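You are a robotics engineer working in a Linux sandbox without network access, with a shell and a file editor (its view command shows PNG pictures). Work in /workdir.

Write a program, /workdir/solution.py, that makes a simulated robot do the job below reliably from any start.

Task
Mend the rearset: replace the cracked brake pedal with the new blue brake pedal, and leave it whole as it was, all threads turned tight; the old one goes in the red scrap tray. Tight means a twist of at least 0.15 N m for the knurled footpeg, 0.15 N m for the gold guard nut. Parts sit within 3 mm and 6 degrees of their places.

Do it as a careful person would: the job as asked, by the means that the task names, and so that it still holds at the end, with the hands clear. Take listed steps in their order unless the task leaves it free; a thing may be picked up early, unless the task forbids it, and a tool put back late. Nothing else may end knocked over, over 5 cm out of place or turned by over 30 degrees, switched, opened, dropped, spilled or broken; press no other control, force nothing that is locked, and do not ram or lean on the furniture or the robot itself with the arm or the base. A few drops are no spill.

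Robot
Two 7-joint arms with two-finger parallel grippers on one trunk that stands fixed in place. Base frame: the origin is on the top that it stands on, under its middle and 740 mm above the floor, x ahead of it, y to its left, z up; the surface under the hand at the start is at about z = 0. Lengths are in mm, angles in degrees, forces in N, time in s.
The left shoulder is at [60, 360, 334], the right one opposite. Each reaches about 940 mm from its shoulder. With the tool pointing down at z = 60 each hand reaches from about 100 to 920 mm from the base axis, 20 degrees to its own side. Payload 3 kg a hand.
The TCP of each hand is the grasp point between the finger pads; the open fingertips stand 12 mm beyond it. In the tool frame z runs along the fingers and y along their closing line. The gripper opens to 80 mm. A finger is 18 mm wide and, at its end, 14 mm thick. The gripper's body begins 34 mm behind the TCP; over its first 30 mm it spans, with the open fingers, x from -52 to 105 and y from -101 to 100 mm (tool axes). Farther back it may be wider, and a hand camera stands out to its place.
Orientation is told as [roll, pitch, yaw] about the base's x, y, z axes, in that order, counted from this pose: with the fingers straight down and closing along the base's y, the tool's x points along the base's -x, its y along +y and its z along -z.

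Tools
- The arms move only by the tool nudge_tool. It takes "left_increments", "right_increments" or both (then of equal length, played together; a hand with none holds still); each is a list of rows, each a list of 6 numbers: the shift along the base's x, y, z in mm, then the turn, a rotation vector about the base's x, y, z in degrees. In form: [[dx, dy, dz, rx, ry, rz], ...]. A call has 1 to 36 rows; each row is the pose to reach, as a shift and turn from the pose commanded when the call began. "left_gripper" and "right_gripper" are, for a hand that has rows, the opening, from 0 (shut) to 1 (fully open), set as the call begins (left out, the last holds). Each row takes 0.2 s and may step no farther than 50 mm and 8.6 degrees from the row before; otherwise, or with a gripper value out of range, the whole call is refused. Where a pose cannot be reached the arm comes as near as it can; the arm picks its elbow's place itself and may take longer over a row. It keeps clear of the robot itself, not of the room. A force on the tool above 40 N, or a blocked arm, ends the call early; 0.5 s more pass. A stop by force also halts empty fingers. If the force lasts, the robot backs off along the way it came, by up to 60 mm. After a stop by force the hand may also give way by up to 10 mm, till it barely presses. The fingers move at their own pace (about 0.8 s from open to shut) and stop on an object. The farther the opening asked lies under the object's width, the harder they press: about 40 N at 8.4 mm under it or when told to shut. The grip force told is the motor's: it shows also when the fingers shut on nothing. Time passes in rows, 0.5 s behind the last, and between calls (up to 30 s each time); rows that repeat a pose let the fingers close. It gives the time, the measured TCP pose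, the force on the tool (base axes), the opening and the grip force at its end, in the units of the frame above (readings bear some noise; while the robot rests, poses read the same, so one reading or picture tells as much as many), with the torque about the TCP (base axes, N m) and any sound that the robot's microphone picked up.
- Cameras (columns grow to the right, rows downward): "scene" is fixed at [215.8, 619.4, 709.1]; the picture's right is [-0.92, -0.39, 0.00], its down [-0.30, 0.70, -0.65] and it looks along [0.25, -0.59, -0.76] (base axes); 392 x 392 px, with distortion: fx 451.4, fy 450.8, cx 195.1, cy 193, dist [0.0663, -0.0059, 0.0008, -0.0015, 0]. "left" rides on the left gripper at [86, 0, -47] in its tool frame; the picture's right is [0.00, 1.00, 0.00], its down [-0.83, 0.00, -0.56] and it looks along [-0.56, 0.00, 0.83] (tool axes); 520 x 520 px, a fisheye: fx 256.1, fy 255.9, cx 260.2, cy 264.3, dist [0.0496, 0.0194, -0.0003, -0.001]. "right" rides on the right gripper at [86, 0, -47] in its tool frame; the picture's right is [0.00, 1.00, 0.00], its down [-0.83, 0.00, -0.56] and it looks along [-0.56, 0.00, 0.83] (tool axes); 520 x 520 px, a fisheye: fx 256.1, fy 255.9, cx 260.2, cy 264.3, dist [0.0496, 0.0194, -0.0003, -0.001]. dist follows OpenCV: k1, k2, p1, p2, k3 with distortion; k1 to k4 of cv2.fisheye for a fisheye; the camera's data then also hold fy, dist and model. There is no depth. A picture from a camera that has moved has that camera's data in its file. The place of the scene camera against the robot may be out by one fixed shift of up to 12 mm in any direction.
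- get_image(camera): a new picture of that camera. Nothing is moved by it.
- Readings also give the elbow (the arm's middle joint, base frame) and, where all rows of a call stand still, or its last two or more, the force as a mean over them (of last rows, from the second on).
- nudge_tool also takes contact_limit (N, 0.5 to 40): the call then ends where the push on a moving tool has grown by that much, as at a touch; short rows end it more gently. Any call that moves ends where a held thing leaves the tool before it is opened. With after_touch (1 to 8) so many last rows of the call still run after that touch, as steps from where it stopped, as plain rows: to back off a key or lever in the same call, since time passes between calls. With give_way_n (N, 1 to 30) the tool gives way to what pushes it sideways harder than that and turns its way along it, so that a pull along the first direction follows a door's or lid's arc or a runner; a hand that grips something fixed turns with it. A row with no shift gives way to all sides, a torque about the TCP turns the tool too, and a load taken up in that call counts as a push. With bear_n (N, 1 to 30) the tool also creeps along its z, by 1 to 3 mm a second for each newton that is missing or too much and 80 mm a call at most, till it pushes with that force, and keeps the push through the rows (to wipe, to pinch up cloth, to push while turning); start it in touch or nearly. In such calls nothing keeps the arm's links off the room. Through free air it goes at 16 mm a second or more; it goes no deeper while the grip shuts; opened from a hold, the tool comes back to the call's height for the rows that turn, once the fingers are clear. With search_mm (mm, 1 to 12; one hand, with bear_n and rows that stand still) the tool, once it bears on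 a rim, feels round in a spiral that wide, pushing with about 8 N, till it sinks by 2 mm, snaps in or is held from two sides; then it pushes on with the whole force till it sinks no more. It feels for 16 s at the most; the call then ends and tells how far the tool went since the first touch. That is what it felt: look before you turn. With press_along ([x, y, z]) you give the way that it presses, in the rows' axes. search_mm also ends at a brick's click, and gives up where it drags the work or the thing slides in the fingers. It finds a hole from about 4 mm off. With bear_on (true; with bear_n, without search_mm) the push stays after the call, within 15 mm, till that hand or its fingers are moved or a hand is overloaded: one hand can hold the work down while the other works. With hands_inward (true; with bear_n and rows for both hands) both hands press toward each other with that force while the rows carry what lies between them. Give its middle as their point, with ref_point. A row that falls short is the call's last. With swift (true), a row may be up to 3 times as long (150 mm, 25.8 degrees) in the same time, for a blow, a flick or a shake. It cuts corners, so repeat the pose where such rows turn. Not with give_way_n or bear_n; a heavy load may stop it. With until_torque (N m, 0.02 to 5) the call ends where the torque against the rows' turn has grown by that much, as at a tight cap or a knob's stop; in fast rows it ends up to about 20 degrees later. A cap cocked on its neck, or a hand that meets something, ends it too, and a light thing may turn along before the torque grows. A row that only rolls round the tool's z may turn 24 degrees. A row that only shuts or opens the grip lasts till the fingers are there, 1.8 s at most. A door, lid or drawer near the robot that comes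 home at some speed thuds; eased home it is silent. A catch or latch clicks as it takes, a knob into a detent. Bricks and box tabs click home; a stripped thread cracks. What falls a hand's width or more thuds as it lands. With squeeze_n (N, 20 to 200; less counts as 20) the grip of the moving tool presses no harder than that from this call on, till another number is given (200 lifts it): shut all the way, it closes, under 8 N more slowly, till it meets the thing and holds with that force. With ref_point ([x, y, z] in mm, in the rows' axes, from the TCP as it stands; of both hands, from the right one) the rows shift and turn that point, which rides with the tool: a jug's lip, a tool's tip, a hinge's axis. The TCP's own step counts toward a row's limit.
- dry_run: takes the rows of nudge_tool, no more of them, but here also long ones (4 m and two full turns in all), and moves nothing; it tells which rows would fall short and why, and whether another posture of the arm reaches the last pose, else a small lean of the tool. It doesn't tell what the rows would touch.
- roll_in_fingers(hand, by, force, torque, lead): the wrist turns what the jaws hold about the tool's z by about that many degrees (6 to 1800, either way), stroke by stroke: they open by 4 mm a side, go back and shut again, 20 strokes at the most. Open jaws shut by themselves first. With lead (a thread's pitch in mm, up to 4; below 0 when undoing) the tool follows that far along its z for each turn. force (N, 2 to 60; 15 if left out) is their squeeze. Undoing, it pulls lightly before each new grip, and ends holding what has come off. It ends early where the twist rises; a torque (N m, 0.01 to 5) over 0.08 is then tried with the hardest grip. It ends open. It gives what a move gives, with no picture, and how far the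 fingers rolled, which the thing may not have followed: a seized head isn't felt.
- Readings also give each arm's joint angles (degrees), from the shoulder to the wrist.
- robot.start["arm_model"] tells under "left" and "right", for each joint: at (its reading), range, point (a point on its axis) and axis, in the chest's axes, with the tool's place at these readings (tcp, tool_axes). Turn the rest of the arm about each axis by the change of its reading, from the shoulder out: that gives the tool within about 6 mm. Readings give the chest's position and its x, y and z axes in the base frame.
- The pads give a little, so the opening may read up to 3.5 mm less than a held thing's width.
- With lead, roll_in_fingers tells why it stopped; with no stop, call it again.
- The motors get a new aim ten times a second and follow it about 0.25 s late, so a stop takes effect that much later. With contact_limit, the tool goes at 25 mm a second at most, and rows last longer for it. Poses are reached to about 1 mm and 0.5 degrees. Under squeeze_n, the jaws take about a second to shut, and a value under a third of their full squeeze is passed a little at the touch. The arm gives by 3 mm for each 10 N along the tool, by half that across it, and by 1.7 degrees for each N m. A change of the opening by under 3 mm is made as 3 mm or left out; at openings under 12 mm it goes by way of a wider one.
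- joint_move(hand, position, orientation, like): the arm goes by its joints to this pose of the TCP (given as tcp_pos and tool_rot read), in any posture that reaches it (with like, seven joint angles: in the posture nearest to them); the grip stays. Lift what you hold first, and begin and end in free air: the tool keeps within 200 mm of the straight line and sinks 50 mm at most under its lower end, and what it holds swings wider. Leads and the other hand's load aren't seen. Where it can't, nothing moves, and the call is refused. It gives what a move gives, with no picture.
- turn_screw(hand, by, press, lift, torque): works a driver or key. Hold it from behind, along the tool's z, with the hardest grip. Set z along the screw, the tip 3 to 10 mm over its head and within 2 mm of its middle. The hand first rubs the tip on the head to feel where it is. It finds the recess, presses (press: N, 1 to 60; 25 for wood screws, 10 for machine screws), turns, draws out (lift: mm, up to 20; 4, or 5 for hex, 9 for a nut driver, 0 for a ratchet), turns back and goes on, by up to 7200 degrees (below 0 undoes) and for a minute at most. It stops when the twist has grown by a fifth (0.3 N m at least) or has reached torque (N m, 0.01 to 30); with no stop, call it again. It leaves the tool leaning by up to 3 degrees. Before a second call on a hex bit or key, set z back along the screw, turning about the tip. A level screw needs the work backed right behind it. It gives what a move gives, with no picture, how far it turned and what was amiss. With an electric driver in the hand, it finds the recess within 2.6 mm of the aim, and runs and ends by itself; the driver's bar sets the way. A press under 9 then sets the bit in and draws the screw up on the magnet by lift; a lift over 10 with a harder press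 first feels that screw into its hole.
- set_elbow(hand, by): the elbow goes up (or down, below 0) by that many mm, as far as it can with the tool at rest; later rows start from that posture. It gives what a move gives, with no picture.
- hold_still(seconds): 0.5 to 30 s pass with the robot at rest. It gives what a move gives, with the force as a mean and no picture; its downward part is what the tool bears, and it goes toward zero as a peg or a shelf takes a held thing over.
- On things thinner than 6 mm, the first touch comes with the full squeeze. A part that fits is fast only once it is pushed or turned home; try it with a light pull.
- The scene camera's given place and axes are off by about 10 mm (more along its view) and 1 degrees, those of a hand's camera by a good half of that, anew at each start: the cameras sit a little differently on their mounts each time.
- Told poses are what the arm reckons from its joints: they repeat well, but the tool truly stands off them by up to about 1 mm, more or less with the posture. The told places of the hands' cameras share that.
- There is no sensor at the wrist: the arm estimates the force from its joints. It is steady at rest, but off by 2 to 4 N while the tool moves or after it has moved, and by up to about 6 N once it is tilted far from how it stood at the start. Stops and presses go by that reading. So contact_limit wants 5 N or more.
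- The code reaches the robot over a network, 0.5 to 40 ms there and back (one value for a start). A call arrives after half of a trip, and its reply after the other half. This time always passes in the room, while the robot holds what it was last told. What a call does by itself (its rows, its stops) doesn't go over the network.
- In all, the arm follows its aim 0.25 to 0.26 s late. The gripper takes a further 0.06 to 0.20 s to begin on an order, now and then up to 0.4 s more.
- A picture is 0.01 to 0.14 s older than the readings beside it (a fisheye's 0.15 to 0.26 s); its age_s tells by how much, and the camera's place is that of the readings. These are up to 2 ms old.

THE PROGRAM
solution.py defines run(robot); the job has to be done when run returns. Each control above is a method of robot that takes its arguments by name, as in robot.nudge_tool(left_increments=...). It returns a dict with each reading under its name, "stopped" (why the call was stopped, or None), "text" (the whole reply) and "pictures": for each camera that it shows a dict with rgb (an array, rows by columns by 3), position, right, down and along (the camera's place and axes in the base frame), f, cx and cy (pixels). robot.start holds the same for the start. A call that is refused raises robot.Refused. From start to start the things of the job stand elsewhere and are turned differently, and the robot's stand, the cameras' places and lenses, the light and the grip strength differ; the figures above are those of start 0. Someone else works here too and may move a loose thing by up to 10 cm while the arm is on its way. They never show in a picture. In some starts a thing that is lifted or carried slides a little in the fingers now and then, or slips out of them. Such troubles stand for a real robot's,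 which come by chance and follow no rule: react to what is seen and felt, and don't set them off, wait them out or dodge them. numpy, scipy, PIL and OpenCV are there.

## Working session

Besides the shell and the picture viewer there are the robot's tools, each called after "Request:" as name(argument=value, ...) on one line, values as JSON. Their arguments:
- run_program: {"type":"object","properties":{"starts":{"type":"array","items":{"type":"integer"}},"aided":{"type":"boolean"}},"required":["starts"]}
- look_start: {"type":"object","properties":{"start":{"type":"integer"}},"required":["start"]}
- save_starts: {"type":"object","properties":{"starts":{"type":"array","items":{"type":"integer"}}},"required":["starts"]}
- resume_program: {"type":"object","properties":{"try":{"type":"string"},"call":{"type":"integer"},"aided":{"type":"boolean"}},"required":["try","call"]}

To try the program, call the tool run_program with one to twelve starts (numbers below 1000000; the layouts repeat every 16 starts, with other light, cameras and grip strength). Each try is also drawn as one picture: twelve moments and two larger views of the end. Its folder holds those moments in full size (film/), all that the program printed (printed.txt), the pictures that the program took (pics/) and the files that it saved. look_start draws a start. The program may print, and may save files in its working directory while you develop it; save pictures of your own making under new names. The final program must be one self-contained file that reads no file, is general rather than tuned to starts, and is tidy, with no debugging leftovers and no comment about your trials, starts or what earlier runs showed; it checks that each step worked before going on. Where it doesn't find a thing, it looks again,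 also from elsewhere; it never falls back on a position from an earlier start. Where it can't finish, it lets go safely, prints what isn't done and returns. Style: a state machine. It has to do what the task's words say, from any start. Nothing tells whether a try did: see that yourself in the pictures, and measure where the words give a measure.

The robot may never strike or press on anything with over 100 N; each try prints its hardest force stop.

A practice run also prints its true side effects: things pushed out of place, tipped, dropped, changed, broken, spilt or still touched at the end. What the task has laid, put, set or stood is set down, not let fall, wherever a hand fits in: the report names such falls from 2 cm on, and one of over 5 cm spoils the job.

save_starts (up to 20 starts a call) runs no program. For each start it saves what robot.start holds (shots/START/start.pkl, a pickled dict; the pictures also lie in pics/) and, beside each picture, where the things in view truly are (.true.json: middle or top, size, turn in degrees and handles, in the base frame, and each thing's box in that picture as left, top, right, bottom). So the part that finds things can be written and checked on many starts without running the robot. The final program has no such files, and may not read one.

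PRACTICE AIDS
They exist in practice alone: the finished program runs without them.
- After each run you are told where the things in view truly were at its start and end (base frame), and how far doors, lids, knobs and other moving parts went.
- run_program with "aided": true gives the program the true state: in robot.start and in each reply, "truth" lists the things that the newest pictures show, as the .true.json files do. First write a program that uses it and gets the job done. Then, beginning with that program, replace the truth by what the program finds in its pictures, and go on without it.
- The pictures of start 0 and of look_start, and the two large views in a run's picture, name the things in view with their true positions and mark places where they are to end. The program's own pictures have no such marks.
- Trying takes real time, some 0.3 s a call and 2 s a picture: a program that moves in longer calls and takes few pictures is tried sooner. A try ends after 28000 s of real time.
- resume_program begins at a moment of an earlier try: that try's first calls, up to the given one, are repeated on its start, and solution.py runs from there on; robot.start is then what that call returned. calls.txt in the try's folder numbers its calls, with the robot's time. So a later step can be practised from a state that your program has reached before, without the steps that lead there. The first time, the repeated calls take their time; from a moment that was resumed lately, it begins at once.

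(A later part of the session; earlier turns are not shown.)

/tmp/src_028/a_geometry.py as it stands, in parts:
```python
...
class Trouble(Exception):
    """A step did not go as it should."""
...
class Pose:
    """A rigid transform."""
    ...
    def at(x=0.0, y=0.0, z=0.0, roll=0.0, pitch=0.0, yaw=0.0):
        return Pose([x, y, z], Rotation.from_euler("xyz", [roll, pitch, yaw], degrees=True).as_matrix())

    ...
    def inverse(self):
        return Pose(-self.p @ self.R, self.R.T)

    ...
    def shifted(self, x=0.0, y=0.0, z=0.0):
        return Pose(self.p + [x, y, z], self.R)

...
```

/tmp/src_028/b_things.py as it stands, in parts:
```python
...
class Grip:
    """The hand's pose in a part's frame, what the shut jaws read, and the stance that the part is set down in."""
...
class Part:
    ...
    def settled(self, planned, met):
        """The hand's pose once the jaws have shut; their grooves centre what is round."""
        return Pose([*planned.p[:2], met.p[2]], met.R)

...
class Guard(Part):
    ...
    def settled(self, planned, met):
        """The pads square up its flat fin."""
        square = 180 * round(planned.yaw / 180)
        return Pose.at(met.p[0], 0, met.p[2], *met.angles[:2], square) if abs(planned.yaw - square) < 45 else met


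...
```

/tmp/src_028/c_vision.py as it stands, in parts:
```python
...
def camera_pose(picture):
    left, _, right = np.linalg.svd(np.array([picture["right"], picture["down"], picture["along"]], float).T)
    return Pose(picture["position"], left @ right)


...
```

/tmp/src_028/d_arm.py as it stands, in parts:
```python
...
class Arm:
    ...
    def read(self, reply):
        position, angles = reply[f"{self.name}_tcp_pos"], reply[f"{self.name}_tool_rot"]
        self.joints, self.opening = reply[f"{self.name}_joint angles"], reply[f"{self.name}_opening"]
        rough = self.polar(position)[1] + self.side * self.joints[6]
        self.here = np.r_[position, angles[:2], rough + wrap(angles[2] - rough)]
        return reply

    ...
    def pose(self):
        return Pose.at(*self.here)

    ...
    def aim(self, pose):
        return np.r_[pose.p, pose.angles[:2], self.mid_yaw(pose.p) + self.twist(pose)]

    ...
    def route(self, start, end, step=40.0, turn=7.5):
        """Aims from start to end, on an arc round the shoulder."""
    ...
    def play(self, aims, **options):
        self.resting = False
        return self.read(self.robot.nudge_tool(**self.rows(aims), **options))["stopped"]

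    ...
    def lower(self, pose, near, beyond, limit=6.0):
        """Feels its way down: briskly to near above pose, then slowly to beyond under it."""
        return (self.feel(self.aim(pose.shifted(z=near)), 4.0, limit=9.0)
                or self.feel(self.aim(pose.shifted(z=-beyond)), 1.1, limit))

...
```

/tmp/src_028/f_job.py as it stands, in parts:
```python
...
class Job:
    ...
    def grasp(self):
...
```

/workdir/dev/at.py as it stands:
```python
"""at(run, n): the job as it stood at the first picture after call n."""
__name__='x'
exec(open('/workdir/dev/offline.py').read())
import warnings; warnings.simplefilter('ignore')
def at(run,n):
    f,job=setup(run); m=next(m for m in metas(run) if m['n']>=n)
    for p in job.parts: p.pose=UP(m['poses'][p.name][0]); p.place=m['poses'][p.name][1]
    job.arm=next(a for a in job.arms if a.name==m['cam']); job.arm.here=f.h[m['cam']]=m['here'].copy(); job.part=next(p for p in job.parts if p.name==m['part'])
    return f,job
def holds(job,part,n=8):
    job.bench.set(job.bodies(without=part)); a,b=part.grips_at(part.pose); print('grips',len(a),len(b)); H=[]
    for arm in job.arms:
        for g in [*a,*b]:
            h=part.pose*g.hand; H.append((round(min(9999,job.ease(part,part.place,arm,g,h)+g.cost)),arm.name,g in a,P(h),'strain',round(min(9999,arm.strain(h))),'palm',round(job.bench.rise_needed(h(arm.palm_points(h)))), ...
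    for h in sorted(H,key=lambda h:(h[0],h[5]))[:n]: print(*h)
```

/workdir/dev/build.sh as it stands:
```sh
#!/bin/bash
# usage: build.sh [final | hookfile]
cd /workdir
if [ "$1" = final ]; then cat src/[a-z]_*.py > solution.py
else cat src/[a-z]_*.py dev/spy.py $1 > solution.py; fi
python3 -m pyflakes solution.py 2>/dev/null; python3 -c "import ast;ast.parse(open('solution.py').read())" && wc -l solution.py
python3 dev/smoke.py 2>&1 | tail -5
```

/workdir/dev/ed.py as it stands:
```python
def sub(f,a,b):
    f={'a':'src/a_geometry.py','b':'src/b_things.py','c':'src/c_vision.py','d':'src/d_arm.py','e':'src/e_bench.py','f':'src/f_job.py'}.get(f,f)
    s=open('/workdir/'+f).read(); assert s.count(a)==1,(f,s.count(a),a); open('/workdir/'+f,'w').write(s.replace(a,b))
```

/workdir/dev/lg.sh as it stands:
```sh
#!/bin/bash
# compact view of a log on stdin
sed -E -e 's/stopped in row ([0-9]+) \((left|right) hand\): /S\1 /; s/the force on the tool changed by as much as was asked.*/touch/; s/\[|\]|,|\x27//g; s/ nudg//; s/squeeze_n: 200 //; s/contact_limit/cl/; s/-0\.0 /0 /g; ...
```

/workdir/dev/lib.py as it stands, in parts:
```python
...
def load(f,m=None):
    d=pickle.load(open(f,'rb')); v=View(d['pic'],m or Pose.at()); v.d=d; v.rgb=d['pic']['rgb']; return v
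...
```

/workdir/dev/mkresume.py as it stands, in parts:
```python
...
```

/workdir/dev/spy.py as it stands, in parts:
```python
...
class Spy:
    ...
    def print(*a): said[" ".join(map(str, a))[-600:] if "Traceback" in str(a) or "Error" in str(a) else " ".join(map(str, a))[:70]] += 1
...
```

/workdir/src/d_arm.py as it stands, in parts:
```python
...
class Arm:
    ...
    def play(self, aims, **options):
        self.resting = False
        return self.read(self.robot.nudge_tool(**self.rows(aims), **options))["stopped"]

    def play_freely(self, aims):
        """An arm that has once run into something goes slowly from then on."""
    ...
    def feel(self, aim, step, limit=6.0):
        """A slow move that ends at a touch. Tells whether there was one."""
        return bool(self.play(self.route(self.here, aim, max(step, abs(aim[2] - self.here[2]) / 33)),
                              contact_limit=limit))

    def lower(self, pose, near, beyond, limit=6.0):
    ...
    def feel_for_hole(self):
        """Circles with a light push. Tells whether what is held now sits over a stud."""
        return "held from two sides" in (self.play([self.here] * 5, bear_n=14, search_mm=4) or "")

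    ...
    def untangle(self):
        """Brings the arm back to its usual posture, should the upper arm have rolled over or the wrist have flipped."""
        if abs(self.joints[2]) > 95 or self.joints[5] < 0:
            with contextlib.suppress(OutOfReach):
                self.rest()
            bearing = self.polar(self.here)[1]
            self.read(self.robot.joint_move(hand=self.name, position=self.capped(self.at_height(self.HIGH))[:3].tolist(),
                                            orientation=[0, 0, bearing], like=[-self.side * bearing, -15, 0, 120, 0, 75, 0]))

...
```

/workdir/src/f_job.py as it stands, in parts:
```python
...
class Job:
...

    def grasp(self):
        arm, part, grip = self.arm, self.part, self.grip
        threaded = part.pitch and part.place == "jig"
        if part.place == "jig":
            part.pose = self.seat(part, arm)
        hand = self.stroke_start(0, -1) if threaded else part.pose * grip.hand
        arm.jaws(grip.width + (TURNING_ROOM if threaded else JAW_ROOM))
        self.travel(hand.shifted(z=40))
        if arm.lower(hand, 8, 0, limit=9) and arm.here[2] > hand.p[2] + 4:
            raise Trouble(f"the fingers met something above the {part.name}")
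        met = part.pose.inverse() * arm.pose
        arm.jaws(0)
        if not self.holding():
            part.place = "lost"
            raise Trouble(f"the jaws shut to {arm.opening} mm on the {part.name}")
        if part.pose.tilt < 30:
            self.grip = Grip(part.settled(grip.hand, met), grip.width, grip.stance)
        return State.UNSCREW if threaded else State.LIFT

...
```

View /workdir/runs/028_start54/film.png

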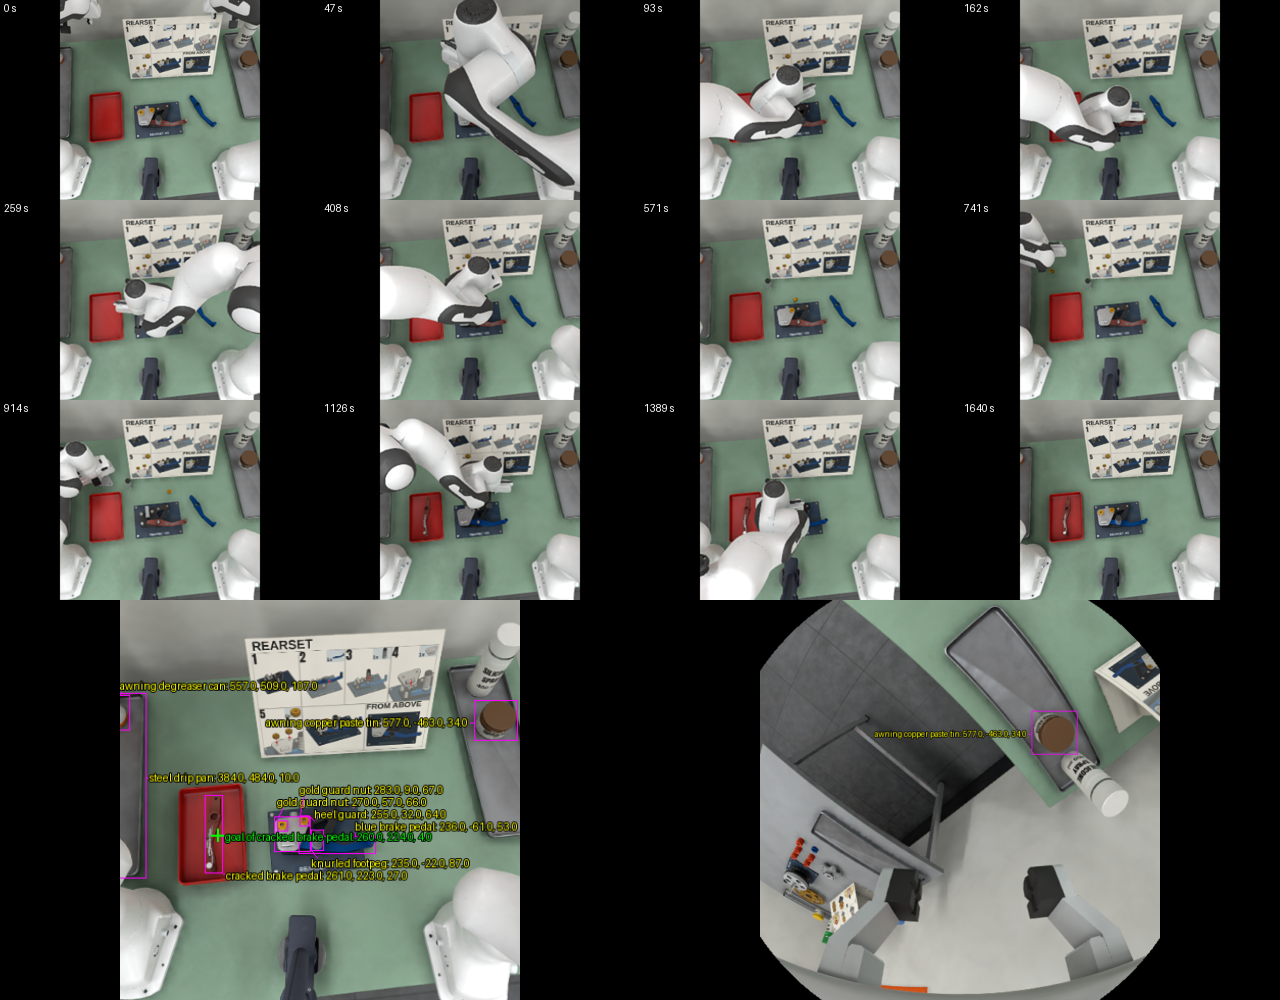

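```bash
cd /workdir && python3 - <<'E'
import cv2,numpy as np
names='211_right 216_right 228_right 249_left 272_left 292_right 319_left 339_right 359_left 398_right 422_left 428_left 449_left 573_right 581_left 616_left 619_left 712_left 717_left 739_left'.split()
ims=[]
for n in names:
    im=cv2.imread('runs/028_start54/pics/%s.png'%n)[20:400,70:450]
    im=cv2.resize(im,(300,300),interpolation=cv2.INTER_AREA); cv2.putText(im,n,(3,14),0,.5,(0,255,255),1); ims.append(im)
cv2.imwrite('/tmp/m.png',np.vstack([np.hstack(ims[i:i+5]) for i in range(0,20,5)]))
E
cat dev/lib.py | head -60; cat dev/mkresume.py; cat dev/h_resume.py | cut -c1-300
```

```text
import pickle,time,glob,os,sys
exec(''.join(open(f).read() for f in sorted(glob.glob('/workdir/src/[a-z]_*.py'))))
np.set_printoptions(suppress=True,linewidth=200)
def load(f,m=None):
    d=pickle.load(open(f,'rb')); v=View(d['pic'],m or Pose.at()); v.d=d; v.rgb=d['pic']['rgb']; return v
def draw(view, prisms, pose, scale=3, box=None, edges=None):
    im = cv2.resize(view.rgb, None, fx=scale, fy=scale, interpolation=cv2.INTER_CUBIC); allp = []
    for pr in prisms:
        uv = view.project(pose(pr.silhouette(pose.inverse()(view.camera.p))[0])); allp.append(uv)
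        for p in (uv + 0.5) * scale - 0.5: cv2.circle(im, tuple(np.round(p).astype(int).tolist()), 0 if scale<3 else 1, (255, 255, 0), -1)
    if edges is not None:
        for p in (edges + 0.5) * scale - 0.5: cv2.circle(im, tuple(np.round(p).astype(int).tolist()), 0, (0, 255, 255), -1)
    if box:
        a = np.vstack(allp); c = np.clip((a.min(0) + a.max(0)) / 2, box / 2, 520 - box / 2); x, y = ((c - box / 2) * scale).astype(int)
        im = im[y:y + int(box * scale), x:x + int(box * scale)]
    return im[::-1, ::-1]
def sheet(ims, cols, f="/tmp/m.png"):
    h = max(i.shape[0] for i in ims); w = max(i.shape[1] for i in ims)
    out = np.zeros((h * ((len(ims) + cols - 1) // cols), w * cols, 3), np.uint8)
    for k, i in enumerate(ims): out[k // cols * h:k // cols * h + i.shape[0], k % cols * w:k % cols * w + i.shape[1]] = i
    cv2.imwrite(f, out[..., ::-1])
def P(p): return p and '(%s %s)'%(p.p.round(2),p.angles.round(2))
def UP(v): return None if v is None else Pose.at(*v)
def metas(run):
    M=pickle.load(open(f'/workdir/runs/{run}/meta.pkl','rb'))
    fs=sorted((f for f in glob.glob(f'/workdir/runs/{run}/pics/*.png') if not os.path.basename(f).startswith('000')),key=lambda f:int(os.path.basename(f).split('_')[0]))
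    for m,f in zip(M,fs[-len(M):]): m['file']=f
    return M
def mview(run,m,mount=None):
    rgb=cv2.imread(m['file'])[...,::-1].copy()
    v=View(dict(m['pic'],rgb=rgb),mount or UP(m['mount'])); v.rgb=rgb; v.m=m; return v
def cal(run):
    out={}
    for l in open(f'/workdir/runs/{run}/log.txt'):
        if l.startswith('   cal'):
            n=l.split()[1]; a,b=eval(l[l.index('['):].replace('] [','],[')); out[n]=(UP(a),UP(b))
    return out
"""mkresume.py run call: writes dev/h_resume.py that restores the job as of that call."""
import sys,base64,zlib,re
run,n=sys.argv[1],int(sys.argv[2])
exec(open('/workdir/dev/at.py').read())
f,job=at(sys.argv[1],int(sys.argv[2])); M=lambda p:(p.p.tolist(),p.R.tolist())
d=dict(cal=[(M(a.mount),M(a.jig)) for a in job.arms],tray=M(job.tray),parts=[(M(p.pose),p.place) for p in job.parts],clutter=job.bench.clutter.astype(np.uint16).tobytes(),arm=job.arms.index(job.arm))
k=job.parts.index(job.part); k=k if job.new.place!='jig' or k==5 else 9-k
open('/workdir/dev/h_resume.py','w').write('''
def SETUP(job, spy):
    import base64, zlib
    global LIMIT
    d = _pk.loads(zlib.decompress(base64.b64decode(%r))); spy.t = spy.start.get("time_s", 0); LIMIT = spy.t + %s
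    for a, (m, j) in zip(job.arms, d["cal"]): a.mount, a.jig = Pose(m[0], np.array(m[1])), Pose(j[0], np.array(j[1]))
    for p, (m, place) in zip(job.parts, d["parts"]): p.pose, p.place = Pose(m[0], np.array(m[1])), place
    job.jig, job.tray, job.arm = job.arms[1].jig, Pose(d["tray"][0], np.array(d["tray"][1])), job.arms[d["arm"]]
    job.bench = Bench([], job.bodies()); job.bench.clutter = np.frombuffer(d["clutter"], np.uint16).reshape(job.bench.clutter.shape).astype(float)
    job.errands = job.errands[%d:]; job.survey = lambda: State.PLAN
'''%(base64.b64encode(zlib.compress(pickle.dumps(d))),sys.argv[3],k))

def SETUP(job, spy):
    import base64, zlib
    global LIMIT
    d = _pk.loads(zlib.decompress(base64.b64decode(b'eJzt3QuMFPUdB/DflkMUI8Rwd5L2cqYhbc5gSwpiaoTs2qSuSFCOR2ik1FzxigiIcNCDIuUVSgkQNByehCBVSim1vgpWDcEDrQ984SOGGKXUWERFRatUwRL6m52d2dm52dfszP//m7nv9+sK3O3t/Of/2XnsLNwtrdn4fm/KZHFH09peU1tmdkzpaOL/0qk+D9b+5t30g+l9dfx/47f7zjH+XLuoNXuP5ImzO75uv+e+dNeCAb+44tr
    for a, (m, j) in zip(job.arms, d["cal"]): a.mount, a.jig = Pose(m[0], np.array(m[1])), Pose(j[0], np.array(j[1]))
    for p, (m, place) in zip(job.parts, d["parts"]): p.pose, p.place = Pose(m[0], np.array(m[1])), place
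    job.jig, job.tray, job.arm = job.arms[1].jig, Pose(d["tray"][0], np.array(d["tray"][1])), job.arms[d["arm"]]
    job.bench = Bench([], job.bodies()); job.bench.clutter = np.frombuffer(d["clutter"], np.uint16).reshape(job.bench.clutter.shape).astype(float)
    job.errands = job.errands[0:]; job.survey = lambda: State.PLAN
```

View /tmp/m.png

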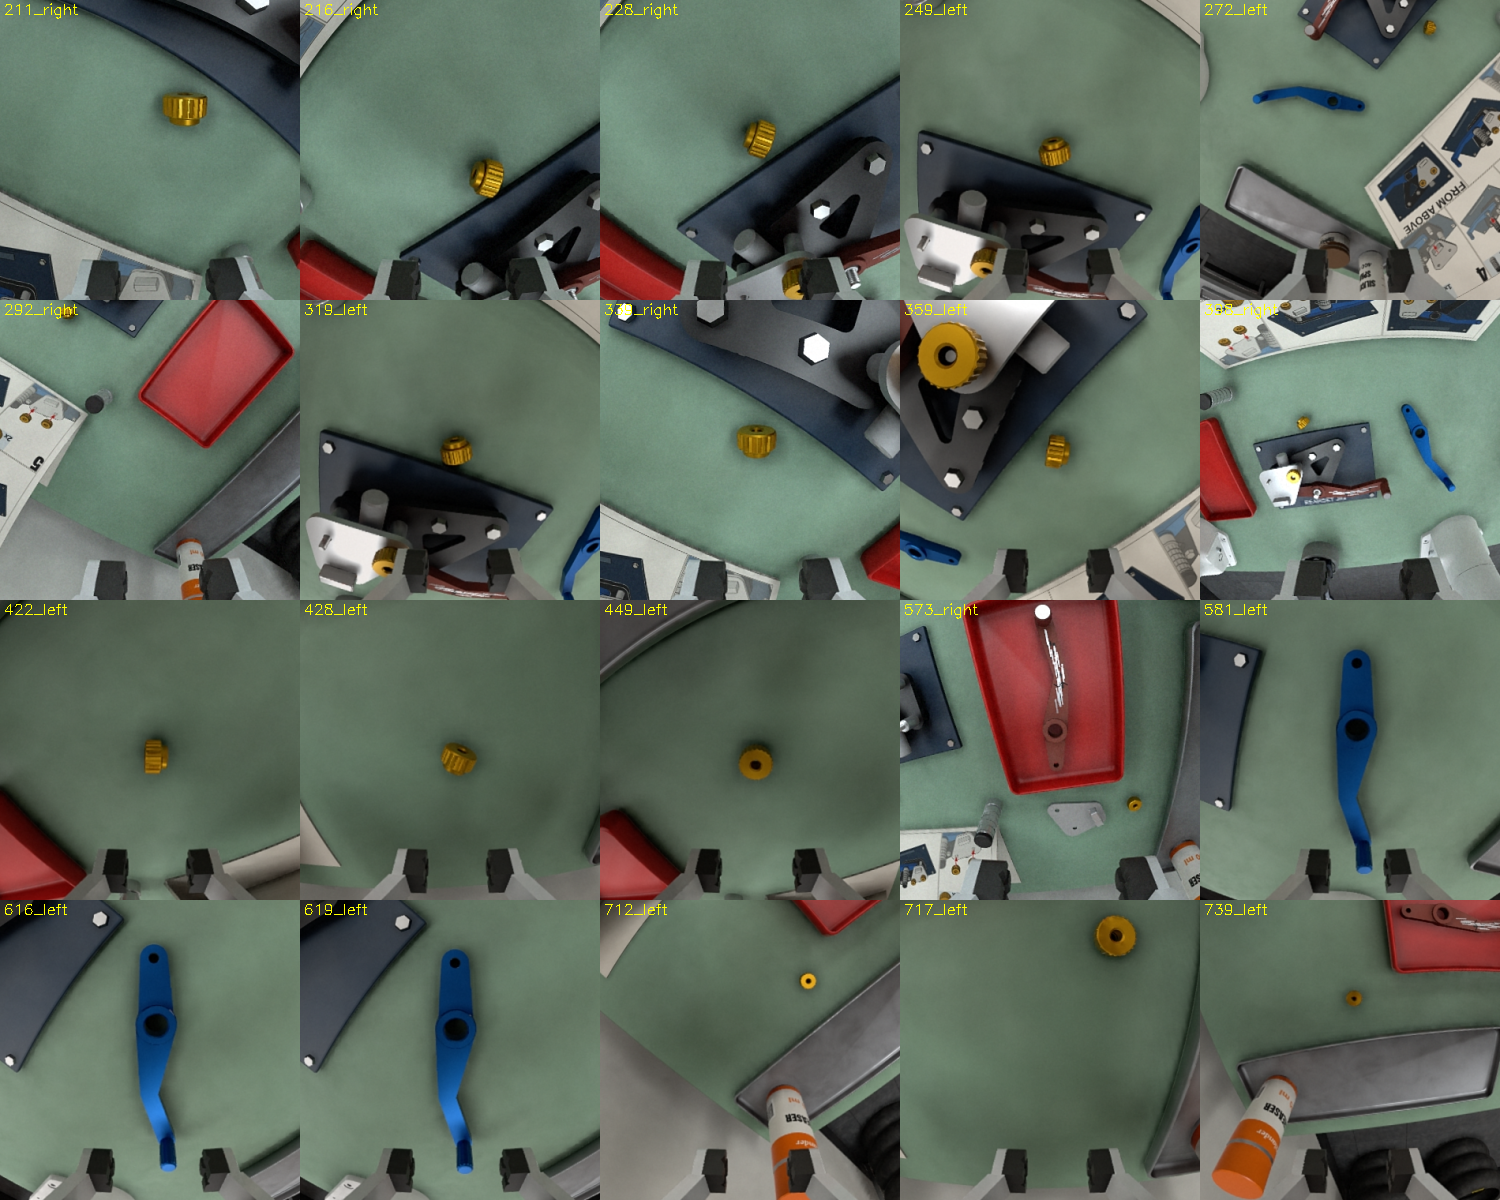

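```bash
cd /workdir && cat dev/at.py; L=runs/029_start54/log.txt; grep -n -A14 "^LIFT guard nut 1" $L | head -40 | dev/lg.sh 220; grep -n -B8 -A22 TROUBLE $L | dev/lg.sh 200; sed -n 160,175p runs/028_start54/calls.txt | tr '\n' ';'
```

```text
"""at(run, n): the job as it stood at the first picture after call n."""
__name__='x'
exec(open('/workdir/dev/offline.py').read())
import warnings; warnings.simplefilter('ignore')
def at(run,n):
    f,job=setup(run); m=next(m for m in metas(run) if m['n']>=n)
    for p in job.parts: p.pose=UP(m['poses'][p.name][0]); p.place=m['poses'][p.name][1]
    job.arm=next(a for a in job.arms if a.name==m['cam']); job.arm.here=f.h[m['cam']]=m['here'].copy(); job.part=next(p for p in job.parts if p.name==m['part'])
    return f,job
def holds(job,part,n=8):
    job.bench.set(job.bodies(without=part)); a,b=part.grips_at(part.pose); print('grips',len(a),len(b)); H=[]
    for arm in job.arms:
        for g in [*a,*b]:
            h=part.pose*g.hand; H.append((round(min(9999,job.ease(part,part.place,arm,g,h)+g.cost)),arm.name,g in a,P(h),'strain',round(min(9999,arm.strain(h))),'palm',round(job.bench.rise_needed(h(arm.palm_points(h)))),'fing',round(job.bench.rise_needed(h(g.fingers))),'c',round(g.cost),'st',round(g.stance.tilt)))
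    for h in sorted(H,key=lambda h:(h[0],h[5]))[:n]: print(*h)
193:LIFT guard nut 1 t=340
194- 168 341 R 3x0 0 12 0 0 0 {cl: 15} -> 269.4 55.9 96 -0.3 -0.2 -141.7 F -1.7 0.1 -1.4 op 19.8 j -10 38 68 139 -59 41 -115 
195- T nut 269 56 90 -29 tilt 0 82 97 inhand 0.2 -0.3 -6. 112.7
196- T nut 283 9 66 -82 tilt 0 59 74 inhand 18.3 45.4 -29.8 59.7
197-CARRY guard nut 1 t=341
198- 169 346 R 23x107.2 72.4 1.6 -0.4 0.1 -160.1 -> 376.2 128.9 97.6 0 0 58.4 F -3.1 -1.1 0.3 op 19.8 j 20 33 37 119 -32 38 20 
199- 170 348 R 9x43.8 21.1 0 0 0 -58.4 -> 421 150 98.2 0.2 0 0 F -3.1 0.6 -0.2 op 19.8 j 30 35 26 110 -23 40 69 
200- 171 350 R 3x-1 0 -52.7 -0.2 0 0 -> 419.2 149.6 44.4 0.2 0 0.1 F -1.3 0.3 1.3 op 19.8 j 33 41 22 109 -26 35 71 
201- = right guard nut 1 hand pose 269.65 56.55 59 0 0 -81.94 grip 0 0 13.51 0 0 0 goal 420 150 0 0 0 0 table cpu 0.2
202- T nut 420 150 38 113 tilt 0 31 46 inhand 0.8 0.4 -6.4 112.9
203- T nut 283 9 66 -82 tilt 0 59 74 inhand -136.4 -140.3 22.1 -82.1
204-LAY guard nut 1 t=350
205- 172 350 R 7x0.8 0.4 -24.9 -0.2 0 -0.1 {cl: 9} -> 419.4 149.7 34.6 0.2 0.1 0 F -1.2 0.6 2.7 op 0 j 33 42 22 108 -26 34 71 S3 the held thing left the tool; the commanded pose is now the measured one 
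206- 173 354 R 22x0.6 0.3 -21.1 -0.2 -0.1 0 {cl: 10} -> 419.6 151.1 27 0.2 0.1 0 F -2 0.1 2 op 0 j 34 43 21 107 -26 34 72 S15 touch
207-TROUBLE the guard nut 1 has left the fingers
--
616:LIFT guard nut 1 t=875
617- 413 876 R 3x0 0 12 0 0 0 {cl: 15} -> 420.6 149.2 25.5 0 0.1 -11 F 0.3 1.5 -0.5 op 20.8 j 29 45 26 107 -32 36 86 
618- T nut 421 150 20 112 tilt 0 12 27 inhand 0.2 0.9 -5.5 123
619- T nut 283 9 67 14 tilt 0 59 74 inhand -108.4 -163.9 41.3 25
620-CARRY guard nut 1 t=876
621- 414 878 R 3x0 0 80 0 0 0 -> 420.6 148.9 105.9 0 0.1 -11.1 F 0 0.3 1 op 20.8 j 24 36 32 110 -28 42 84 
622- 415 883 R 23x-110.7 -62 -0.4 0 0 162.8 -> 310 87.3 105.4 0.2 -0.1 151.4 F 0.5 -0.2 -1 op 20.8 j -5 40 64 131 -55 44 -54 
623- 416 885 R 10x-40.4 -30.7 0.1 0.2 -0.2 66.9 -> 269.5 56.7 105.5 0.1 0.3 -141.6 F -0.5 0.9 0.5 op 20.5 j -15 45 73 139 -65 48 -112 
624- = right guard nut 1 hand pose 420.58 149.15 0 0 0 48.99 grip 0 0 13.5 0 0.1 -59.99 goal 269.65 56.55 59 0 0 -81.73 jig cpu 0.1
625- T nut 269 57 100 -18 tilt 0 92 107 inhand 0.2 -0.6 -5.5 123.6
626- T nut 283 9 67 14 tilt 0 59 74 inhand 19.3 45.7 -38.5 155.6
627-MOUNT guard nut 1 t=885
628- 417 887 R 5x0.1 -0.1 -18 0 0.2 -0.1 {cl: 9} -> 269.4 56.7 87.6 -0.4 0.2 -141.6 F 1.7 -0.8 -0.2 op 20.5 j -13 46 70 138 -67 46 -110 
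629- 418 889 R 12x0.2 -0.1 -12.9 -0.4 -0.2 -0.1 {cl: 6} -> 269.8 56.4 79 0 -0.1 -141.6 F -0.2 -0.6 2.5 op 20.5 j -11 46 68 138 -68 46 -110 S9 touch
630- T nut 270 57 72 -20 tilt 0 65 80 inhand -0.5 -0.3 -7. 121.6
199- 170 348 R 9x43.8 21.1 0 0 0 -58.4 -> 421 150 98.2 0.2 0 0 F -3.1 0.6 -0.2 op 19.8 j 30 35 26 110 -23 40 69 
200- 171 350 R 3x-1 0 -52.7 -0.2 0 0 -> 419.2 149.6 44.4 0.2 0 0.1 F -1.3 0.3 1.3 op 19.8 j 33 41 22 109 -26 35 71 
201- = right guard nut 1 hand pose 269.65 56.55 59 0 0 -81.94 grip 0 0 13.51 0 0 0 goal 420 150 0 0 0 0 table cpu 0.2
202- T nut 420 150 38 113 tilt 0 31 46 inhand 0.8 0.4 -6.4 112.9
203- T nut 283 9 66 -82 tilt 0 59 74 inhand -136.4 -140.3 22.1 -82.1
204-LAY guard nut 1 t=350
205- 172 350 R 7x0.8 0.4 -24.9 -0.2 0 -0.1 {cl: 9} -> 419.4 149.7 34.6 0.2 0.1 0 F -1.2 0.6 2.7 op 0 j 33 42 22 108 -26 34 71 S3 the held thing left the tool; the commanded pose is now the measured on
206- 173 354 R 22x0.6 0.3 -21.1 -0.2 -0.1 0 {cl: 10} -> 419.6 151.1 27 0.2 0.1 0 F -2 0.1 2 op 0 j 34 43 21 107 -26 34 72 S15 touch
207:TROUBLE the guard nut 1 has left the fingers
208- T nut 421 151 7 112 tilt 0 0 15 inhand 1.4 -0.2 -20. 112
209- T nut 283 9 66 -82 tilt 0 59 74 inhand -136.7 -142. 39.3 -82
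210-RECOVER guard nut 1 t=354
211- 174 355 R 1x0 0 0 0 0 0 {gripper: 0.48} -> 419.8 149.7 26.7 0.2 0.1 0 F -1.5 1.6 0.6 op 38.1 j 34 43 21 108 -26 34 72 
212- 175 356 R 4x0 0 45 0 0 0 -> 419.7 149.8 71.6 0.2 0.1 0 F -0.5 -0.6 0.4 op 38.1 j 32 38 24 109 -24 37 70 
213- T nut 421 150 8 112 tilt 0 0 15 inhand 1.4 -0. -63.6 112
214- T nut 283 9 66 -82 tilt 0 59 74 inhand -136.7 -140.8 -5.3 -82
215-PLAN guard nut 1 t=356
216- = right guard nut 1 lost pose 419.58 151.15 0 0 0 0 grip 0 0 13.51 0 0 0 goal 420 150 0 0 0 0 table cpu 0
217-SEARCH guard nut 1 t=356
218- 176 358 R 4x0 0 88.9 0 0 0 -> 419.8 149.9 161 0.2 0.1 0 F -1.3 -0.6 -1 op 38.1 j 29 28 28 110 -18 46 66 
219- 177 360 R 8x21 22.4 -0.5 -0.2 -0.2 44.9 -> 441 172.7 159.5 -0.1 -0.1 44.8 F -2.5 -1.9 0.7 op 38.1 j 25 35 34 102 -24 50 24 
220- 178 361 R 2x-0.2 -0.4 -19 0 0.1 0.1 -> 440.2 171.6 140.8 -0.1 -0.1 44.7 F -1.6 0.3 1 op 38.1 j 24 37 34 102 -27 49 26 
221- 180 PIC right
222- 181 363 R 2x0 0 29.5 0 0 0 -> 440 171.7 171.3 -0.1 -0.1 44.7 F -1 0.1 -1.4 op 38.1 j 23 34 35 102 -24 51 25 
223- 182 366 R 16x-47.6 -7.8 -1 -0.1 0.1 110.2 -> 392.7 164.2 169.7 -0.2 0.2 155.1 F 0.5 0.2 0.4 op 38.1 j 8 38 55 109 -40 54 -73 
224- 183 368 R 4x-0.3 -0.3 -90.2 -0.1 0.3 -0.2 -> 392.5 164.2 79.4 0.1 0 154.9 F -0.7 1.3 0.4 op 38.1 j 14 47 47 108 -47 47 -69 
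225- 185 PIC right
226- = right guard nut 1 table pose 420.59 149.02 0 0 0 48.99 grip 0 0 13.51 0 0 0 goal 420 150 0 0 0 0 table cpu 0.9
227- T nut 421 150 8 112 tilt 0 0 15 inhand -31.8 0.6 -71.6 -42.9
228- T nut 283 9 66 -82 tilt 0 59 74 inhand 33.4 186.9 -13.9 123.1
229-PLAN guard nut 1 t=369
160 319.4 s nudge_tool;161 324.8 s nudge_tool;162 326.1 s nudge_tool;163 329.6 s nudge_tool;164 330.5 s nudge_tool;165 331.6 s nudge_tool;166 337.0 s nudge_tool;167 338.1 s nudge_tool;168 342.9 s nudge_tool;169 344.0 s nudge_tool;170 345.3 s nudge_tool;171 347.1 s nudge_tool;172 348.2 s nudge_tool;173 349.2 s hold_still;174 349.2 s get_image;175 350.2 s nudge_tool;
```

```bash
cd /workdir && python3 - <<'E'
exec(open('dev/ed.py').read())
sub('d','''        """Brings the arm back to its usual posture, should the upper arm have rolled over or the wrist have flipped."""
        if abs(self.joints[2]) > 95 or self.joints[5] < 0:''','''        """Brings the arm back to its usual posture, should the shoulder have wound up or the wrist have flipped."""
        swing, _, roll, _, _, bend, _ = self.joints
        if abs(swing) > 155 or abs(roll) > (35 if self.resting else 95) or bend < 0:''')
sub('d','''        return bool(self.play(self.route(self.here, aim, max(step, abs(aim[2] - self.here[2]) / 33)),
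                              contact_limit=limit))
''','''        stop = self.play(self.route(self.here, aim, max(step, abs(aim[2] - self.here[2]) / 33)), contact_limit=limit)
        if "left the tool" in stop:
            raise Trouble(f"what the {self.name} hand held has slipped out")
        return bool(stop)
''')
sub('d','''**options))["stopped"]

    def play_freely''','''**options))["stopped"] or ""

    def play_freely''')
sub('d','''in (self.play([self.here] * 5, bear_n=14, search_mm=4) or "")''','''in self.play([self.here] * 5, bear_n=14, search_mm=4)''')
E
cat runs/028_start54/pics/211_right.json; python3 dev/mkresume.py 029_start54 178 200 && cat >> dev/h_resume.py <<'E'
    job.nuts[0].pose = Pose.at(365, 60); job.arms[1].resting = True
E
python3 - <<'E'
import json,numpy as np
exec(open('/workdir/dev/lib.py').read())
for n in '211_right 216_right 228_right 233_right 249_left 254_left 258_left 661_left 712_left 717_left 720_left 724_left 729_left 734_left 739_left'.split():
    d=json.load(open('/workdir/runs/028_start54/pics/%s.json'%n)); c=camera_pose(d)
    m=camera_pose(dict(position=[-86,0,47],right=[0,1,0],down=[.83,0,.56],along=[.56,0,-.83])); print(n,P(c*m.inverse()))
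E
```

```text
{"position": [337.1, -31.8, 127.5], "right": [-0.6208, 0.784, 0.0012], "down": [0.6491, 0.5131, 0.5617], "along": [0.4396, 0.3494, -0.8274], "f": 256.1, "cx": 260.2, "cy": 264.3, "fy": 255.9, "dist": [0.0496, 0.0194, -0.0003, -0.001], "model": "fisheye", "age_s": 0.225}211_right ([404.59  21.71  80.74] [ 0.07 -0.16 38.37])
216_right ([352.32  13.74  80.93] [  0.17  -0.09 148.27])
228_right ([325.82   9.12  94.08] [ -0.03  -0.52 150.47])
233_right ([378.13  18.67  88.52] [-0.26 -0.15 40.5 ])
249_left ([329.64 -19.56  94.31] [   0.01   -0.21 -150.87])
254_left ([377.47 -22.86  88.73] [ -0.24  -0.22 -41.24])
258_left ([390.43 -25.77 271.72] [  0.05  -0.21 -41.23])
661_left ([444.22 -68.68  70.93] [-0.38 -0.15 -0.05])
712_left ([521.81 363.28 257.62] [ 0.33 -0.35 53.91])
717_left ([527.18 329.37  80.53] [-0.15 -0.09  5.53])
720_left ([490.08 297.28  81.65] [  -0.03    0.03 -104.27])
724_left ([488.21 288.4  271.39] [  -0.11   -0.06 -104.19])
729_left ([412.06 320.09  80.9 ] [   0.08   -0.07 -101.6 ])
734_left ([447.09 355.31 272.05] [ 0.06 -0.17  8.45])
739_left ([417.3  395.21 257.92] [ 0.04 -0.15 89.11])
```

```bash
cd /workdir && sed -i 's/Pose.at(365, 60)/Pose.at(380, 2)/' dev/h_resume.py && dev/build.sh dev/h_resume.py
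```

```text
1571 solution.py
smoke ok
```

Request:
resume_program(try="028_start54", call=170, aided=true)

```text
start 54: the program ran to its end; ended at 556 s after 142 calls; force stops 0; side effects: none; picture: runs/030_start54/film.png
truly, at the start (base frame, mm): blue brake pedal middle [306.0, -228.0, 23.0], turned -139.0 degrees; heel guard middle [255.0, 32.0, 64.0], turned -82.0 degrees; knurled footpeg middle [235.0, -22.0, 87.0], turned -82.0 degrees; gold guard nut middle [270.0, 57.0, 66.0], turned -82.0 degrees; gold guard nut middle [283.0, 9.0, 66.0], turned -82.0 degrees; cracked brake pedal middle [236.0, -61.0, 53.0], turned -82.0 degrees; red scrap tray top [260.0, 224.0, 4.0], turned -82.0 degrees; awning silicone spray can middle [695.0, -441.0, 107.0], turned -82.0 degrees; rearset leaflet middle [580.0, -72.0, 133.0], turned -84.0 degrees; awning degreaser can middle [557.0, 509.0, 107.0], turned -82.0 degrees; awning copper paste tin middle [577.0, -463.0, 34.0], turned -82.0 degrees; steel drip pan middle [521.0, -466.0, 10.0], turned -82.0 degrees; steel drip pan middle [384.0, 484.0, 10.0], turned -82.0 degrees; red scrap tray middle [260.0, 224.0, 15.0], turned -82.0 degrees
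truly, at the end (base frame, mm): blue brake pedal middle [306.0, -228.0, 23.0], turned -139.0 degrees; heel guard middle [255.0, 32.0, 64.0], turned -82.0 degrees; knurled footpeg middle [421.0, 129.0, 40.0], turned 37.0 degrees; gold guard nut middle [358.0, -35.0, 10.0], turned 122.0 degrees; gold guard nut middle [283.0, 9.0, 66.0], turned -82.0 degrees; cracked brake pedal middle [236.0, -61.0, 53.0], turned -81.0 degrees; red scrap tray top [260.0, 224.0, 4.0], turned -82.0 degrees; rearset leaflet middle [580.0, -72.0, 133.0], turned -84.0 degrees; red scrap tray middle [260.0, 224.0, 15.0], turned -82.0 degrees; awning degreaser can middle [557.0, 509.0, 107.0], turned -82.0 degrees; steel drip pan middle [384.0, 484.0, 10.0], turned -82.0 degrees
grasp: jaws shut to 0.0 mm on footpeg | grasp: fingers met something above guard nut 1 x3 | dev stop
```

```bash
cd /workdir && L=runs/030_start54/log.txt; grep -n -B7 -A1 "TROUBLE the fingers" $L | dev/lg.sh 230;  grep -A3 "^PLAN" $L | grep " = " | dev/lg.sh 200; head -22 $L | dev/lg.sh 170
```

```text
88- T nut 283 9 66 -82 tilt 0 59 74 inhand -209. 9.7 -140.8 -125.3
89-GRASP guard nut 1 t=426
90- 60 428 R 1x0 0 0 0 0 0 {gripper: 0.39} -> 441.8 145.6 206.5 -0.1 0.1 43.3 F -0.8 -0.2 2.4 op 32 j 31 25 25 107 -13 52 18 
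91- 61 431 R 12x-84.3 -181.4 0 0.1 0.1 79.1 -> 357.4 -35.8 206.5 -0.1 -0.2 122.8 F 0.4 1.8 -1.3 op 32 j 16 -8 32 147 7 40 -80 
92- 62 432 R 5x0.1 0 -153.2 -0.2 0 -0.4 -> 357.5 -36.4 52.7 0.2 0.1 122.3 F -1 0.8 0.2 op 32 j 21 19 21 147 -25 17 -57 
93- 63 434 R 8x0 0.6 -31.4 0.2 -0.1 0.1 {cl: 9} -> 357.7 -35.3 21.4 0.1 0.1 122.3 F -0.2 -1.3 1.7 op 31.7 j 26 25 16 144 -30 13 -52 
94- 64 436 R 8x-0.2 -0.5 -8.1 0.1 0 0.1 {cl: 9} -> 358.5 -34.9 20.1 0.2 0.1 122.2 F -1 0 1.6 op 31.7 j 26 25 16 144 -30 13 -52 S6 touch
95:TROUBLE the fingers met something above the guard nut 1
96- T nut 358 -35 10 122 tilt 90 -4 25 inhand 0.2 0.4 -10.1 -0.2
--
119-GRASP guard nut 1 t=453
120- 75 454 L 1x0 0 0 0 0 0 {gripper: 0.39} -> 430.3 619.4 429.7 0.1 -0.2 34.8 F -1 -0.4 -1.8 op 31.7 j -34 -20 -1 125 0 74 0 
121- 76 460 L 23x85.6 -402.1 0 0.1 0.2 -161.3 -> 516.3 217.4 429.6 0 -0.2 -126.5 F -0.9 0.5 -2.5 op 31.7 j 7 -15 10 120 3 74 -111 
122- 77 463 L 16x-159.1 -253.3 0.1 0 -0.2 -110 -> 356.6 -36.1 429.8 0 0.1 123.3 F -2.2 0 -2.6 op 31.7 j 32 -13 19 118 4 74 -187 
123- 78 466 L 10x0.6 0.2 -376.5 0.1 0.1 0.2 -> 357.2 -35.7 53.2 0 0.1 123.4 F -1.7 0.6 -1.2 op 31.7 j 36 24 15 137 -17 21 -171 
124- 79 468 L 8x0 -0.2 -31.9 0.1 0.1 0.1 {cl: 9} -> 357.8 -36.2 21.2 0 0 123.7 F -1.1 1.1 -0.5 op 31.7 j 38 29 12 135 -20 17 -169 
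125- 80 470 L 8x-0.6 0.3 -7.9 0 0 -0.2 {cl: 9} -> 358.6 -36.3 20.1 0.1 0 123.7 F -1 0.8 -0.1 op 31.7 j 38 29 12 135 -20 17 -169 S6 touch
126:TROUBLE the fingers met something above the guard nut 1
127- T nut 358 -35 10 122 tilt 90 -4 25 inhand 1.4 -0.2 -10.1 -1.7
--
178- T nut 358 -35 10 122 tilt 90 -4 25 inhand -8. -36. -299.8 -58.2
179- T nut 283 9 66 -82 tilt 0 59 74 inhand 66.8 -80.2 -243.8 97.8
180-GRASP guard nut 1 t=534
181- 128 537 R 12x7.1 36.3 0 10 18.3 -56.4 -> 357.2 -34 309.7 -0.2 -20.4 123.3 F 1.1 -0.6 0.6 op 32 j 13 -20 26 142 35 59 -104 
182- 129 539 R 8x0 -0.2 -254 -0.4 -0.1 -0.1 -> 356.9 -34.3 55.4 -0.1 -19.9 123 F 0 0.3 1.5 op 32 j 14 20 32 147 38 15 -117 
183- 130 541 R 8x0.3 0.1 -31.7 0 0.1 0.2 {cl: 9} -> 357.2 -34.4 24.4 -0.1 -19.9 123 F -0.6 0 2.5 op 32 j 14 27 31 145 38 10 -118 
184- 131 543 R 8x0 0.2 -8.7 0 0.1 0.2 {cl: 9} -> 357.2 -34.3 22.4 0.2 -19.8 123.2 F 1 0.5 1 op 32 j 14 27 30 145 37 10 -118 S6 touch
185:TROUBLE the fingers met something above the guard nut 1
186- T nut 358 -35 10 122 tilt 90 -4 25 inhand -5.2 -0.3 -11.3 -1.2
 = right guard nut 1 lost pose 380 2 0 0 0 0 grip None goal None None cpu 0
 = right guard nut 1 astray pose 361.36 0.41 10.8 140.04 90 0 grip None aside goal None None cpu 0.1
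 = right guard nut 1 astray pose 363.36 -32.08 10.8 147.62 90 0 grip None goal None None cpu 0
 = right footpeg astray pose 439.77 -89.95 0 0 0 0 grip 0 0 56 0 0 15 goal None None cpu 0.3
 = right footpeg astray pose 439.77 -89.95 0 0 0 0 grip 0 0 56 0 0 15 goal None None cpu 0
 = right footpeg lost pose 439.77 -89.95 0 0 0 0 grip 0 0 56 0 0 15 goal None None cpu 0
 = right guard nut 1 astray pose 363.36 -32.08 10.8 147.62 90 0 grip -2.5 0 7 90 0 -90 aside goal None None cpu 0.1
 = right guard nut 1 astray pose 363.36 -32.08 10.8 147.62 90 0 grip -2.5 0 7 90 0 -90 aside goal None None cpu 0
 = left guard nut 1 astray pose 363.08 -32.07 10.8 146.5 90 0 grip -2.5 0 7 90 0 -90 aside goal None None cpu 0.1
 = right guard nut 1 astray pose 363.02 -30.39 10.8 146.83 90 0 grip -4.85 0 7 90 0 -110 aside goal None None cpu 0.1
 = right guard nut 1 astray pose 363.02 -30.39 10.8 146.83 90 0 grip -4.85 0 7 90 0 -110 aside goal None None cpu 0
PLAN t=345
 = right guard nut 1 lost pose 380 2 0 0 0 0 grip None goal None None cpu 0
SEARCH guard nut 1 t=345
 1 347 L join {position: 430.4 619.6 430 orientation: 0 0 35.0252279204148 like: -35.0252279204148 -15 0 120 0 75 0} -> 430.6 619.1 429.5 0 -0.1 34.8 F -0.8 0 -1.6 op 40.
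 2 349 R 6x22.2 21.3 0 -0.2 0.1 -33.5 -> 403.4 20.8 142.4 0 0.1 38.4 F -0.9 0.2 0.4 op 38.1 j 4 17 43 134 -20 35 24 
 3 350 R 3x0.1 -0.1 -62.9 0.1 -0.1 0.1 -> 403.2 20.9 79.3 0 0.1 38.5 F -0.1 0.4 1.4 op 38.1 j 10 26 34 133 -31 29 31 
 5 PIC right
 6 352 R 2x0 0 14.1 0 0 0 -> 403.3 20.8 93.7 0 -0.1 38.6 F -0.2 0.7 0.3 op 38.1 j 9 24 36 134 -28 30 29 
 7 356 R 16x-48.9 -3.1 -0.2 -0.1 0 109.9 -> 354.4 17.8 93.2 -0.2 0.1 148.5 F 0.6 -1.2 -0.5 op 38.1 j -11 30 58 138 -49 34 -62 
 8 357 R 2x0 -0.1 -13.7 -0.1 0.2 0 -> 354.6 17.8 79.8 -0.2 0.1 148.4 F -1.1 -0.3 0.9 op 38.1 j -8 32 55 138 -51 34 -61 
 10 PIC right
 = right guard nut 1 astray pose 361.36 0.41 10.8 140.04 90 0 grip None goal None None cpu 0.9
 T nut 356 -3 10 130 tilt 90 -4 25 inhand -12.5 16.9 -69.9 -18.4
 T nut 283 9 66 -82 tilt 0 59 74 inhand 56.2 45.1 -14.3 129.6
PLAN guard nut 1 t=358
 = right guard nut 1 astray pose 361.36 0.41 10.8 140.04 90 0 grip None aside goal None None cpu 0.1
SHOVE guard nut 1 t=358
 11 360 R 1x0 0 0 0 0 0 {gripper: 0} -> 354.7 17.8 79.8 0.1 -0.3 148.4 F 0.7 0.8 2.6 op 0 j -9 32 55 137 -51 34 -61 
 12 362 R 8x-4.2 8.2 0 5.5 19.2 31.3 -> 350.4 25.6 79.4 -0.2 -19.9 -179.9 F 0.1 -0.6 0.2 op 0 j -18 50 64 129 -41 51 -105 
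 13 363 R 2x0.1 0.4 -19.6 -0.2 0.1 0 -> 350.3 26 59.8 0.4 -19.8 179.9 F -0.7 -0.8 0.4 op 0 j -16 51 62 128 -42 50 -104 
 14 366 R 9x0.2 0 -32 0.4 0.2 0 {cl: 9} -> 350.4 26.3 28 -0.2 -19.9 -179.9 F 2 -0.8 1 op 0 j -13 54 57 127 -45 47 -104 
 15 369 R 13x0.1 -0.3 -14.2 -0.2 0.1 0 {cl: 6} -> 350.9 26.1 14.5 -0.1 -20.4 -179.9 F -2.3 -1.7 2.3 op 0 j -12 56 55 126 -46 46 -104 S13 touch
```

```bash
cd /workdir && python3 - <<'E'
exec(open('dev/ed.py').read())
sub('f','''    def grasp(self):
        arm, part, grip''','''    def grasp(self):
        """Shuts the jaws on the part. A shallow hold will do for one that is only to be put straight or set aside."""
        arm, part, grip''')
sub('f','''        if arm.lower(hand, 8, 0, limit=9) and arm.here[2] > hand.p[2] + 4:
            raise Trouble(f"the fingers met something above the {part.name}")
        met = part.pose.inverse() * arm.pose
''','''        touched = arm.lower(hand, 8, 0, limit=9)
        short, met = arm.here[2] - hand.p[2], part.pose.inverse() * arm.pose
        if touched and short > (8 if self.aside or part.place == "astray" else 4):
            raise Trouble(f"the fingers met something above the {part.name}")
''')
sub('f','''        if part.pose.tilt < 30:
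            self.grip = Grip(part.settled(grip.hand, met), grip.width, grip.stance)
''','''        held = part.settled(grip.hand, met) if part.pose.tilt < 30 else part.pose.inverse() * hand.shifted(z=short)
        self.grip = Grip(held, grip.width, grip.stance)
''')
E
cat >> dev/h_resume.py <<'E'
    job.footpeg.pose = Pose.at(421, 129)
E
dev/build.sh dev/h_resume.py
```

```text
1574 solution.py
smoke ok
```

Request:
resume_program(try="028_start54", call=170, aided=true)

```text
start 54: the program ran to its end; ended at 601 s after 121 calls; force stops 0; side effects: rs nut2 is still touched; picture: runs/031_start54/film.png
truly, at the start (base frame, mm): blue brake pedal middle [306.0, -228.0, 23.0], turned -139.0 degrees; heel guard middle [255.0, 32.0, 64.0], turned -82.0 degrees; knurled footpeg middle [235.0, -22.0, 87.0], turned -82.0 degrees; gold guard nut middle [270.0, 57.0, 66.0], turned -82.0 degrees; gold guard nut middle [283.0, 9.0, 66.0], turned -82.0 degrees; cracked brake pedal middle [236.0, -61.0, 53.0], turned -82.0 degrees; red scrap tray top [260.0, 224.0, 4.0], turned -82.0 degrees; awning silicone spray can middle [695.0, -441.0, 107.0], turned -82.0 degrees; rearset leaflet middle [580.0, -72.0, 133.0], turned -84.0 degrees; awning degreaser can middle [557.0, 509.0, 107.0], turned -82.0 degrees; awning copper paste tin middle [577.0, -463.0, 34.0], turned -82.0 degrees; steel drip pan middle [521.0, -466.0, 10.0], turned -82.0 degrees; steel drip pan middle [384.0, 484.0, 10.0], turned -82.0 degrees; red scrap tray middle [260.0, 224.0, 15.0], turned -82.0 degrees
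truly, at the end (base frame, mm): blue brake pedal middle [306.0, -228.0, 23.0], turned -139.0 degrees; knurled footpeg middle [421.0, 129.0, 40.0], turned 37.0 degrees; gold guard nut middle [496.0, 325.0, 8.0], turned 41.0 degrees; cracked brake pedal middle [236.0, -61.0, 53.0], turned -81.0 degrees; red scrap tray top [260.0, 224.0, 4.0], turned -82.0 degrees; red scrap tray middle [260.0, 224.0, 15.0], turned -82.0 degrees; rearset leaflet middle [580.0, -72.0, 133.0], turned -84.0 degrees; awning copper paste tin middle [577.0, -463.0, 34.0], turned -82.0 degrees
dev stop
```

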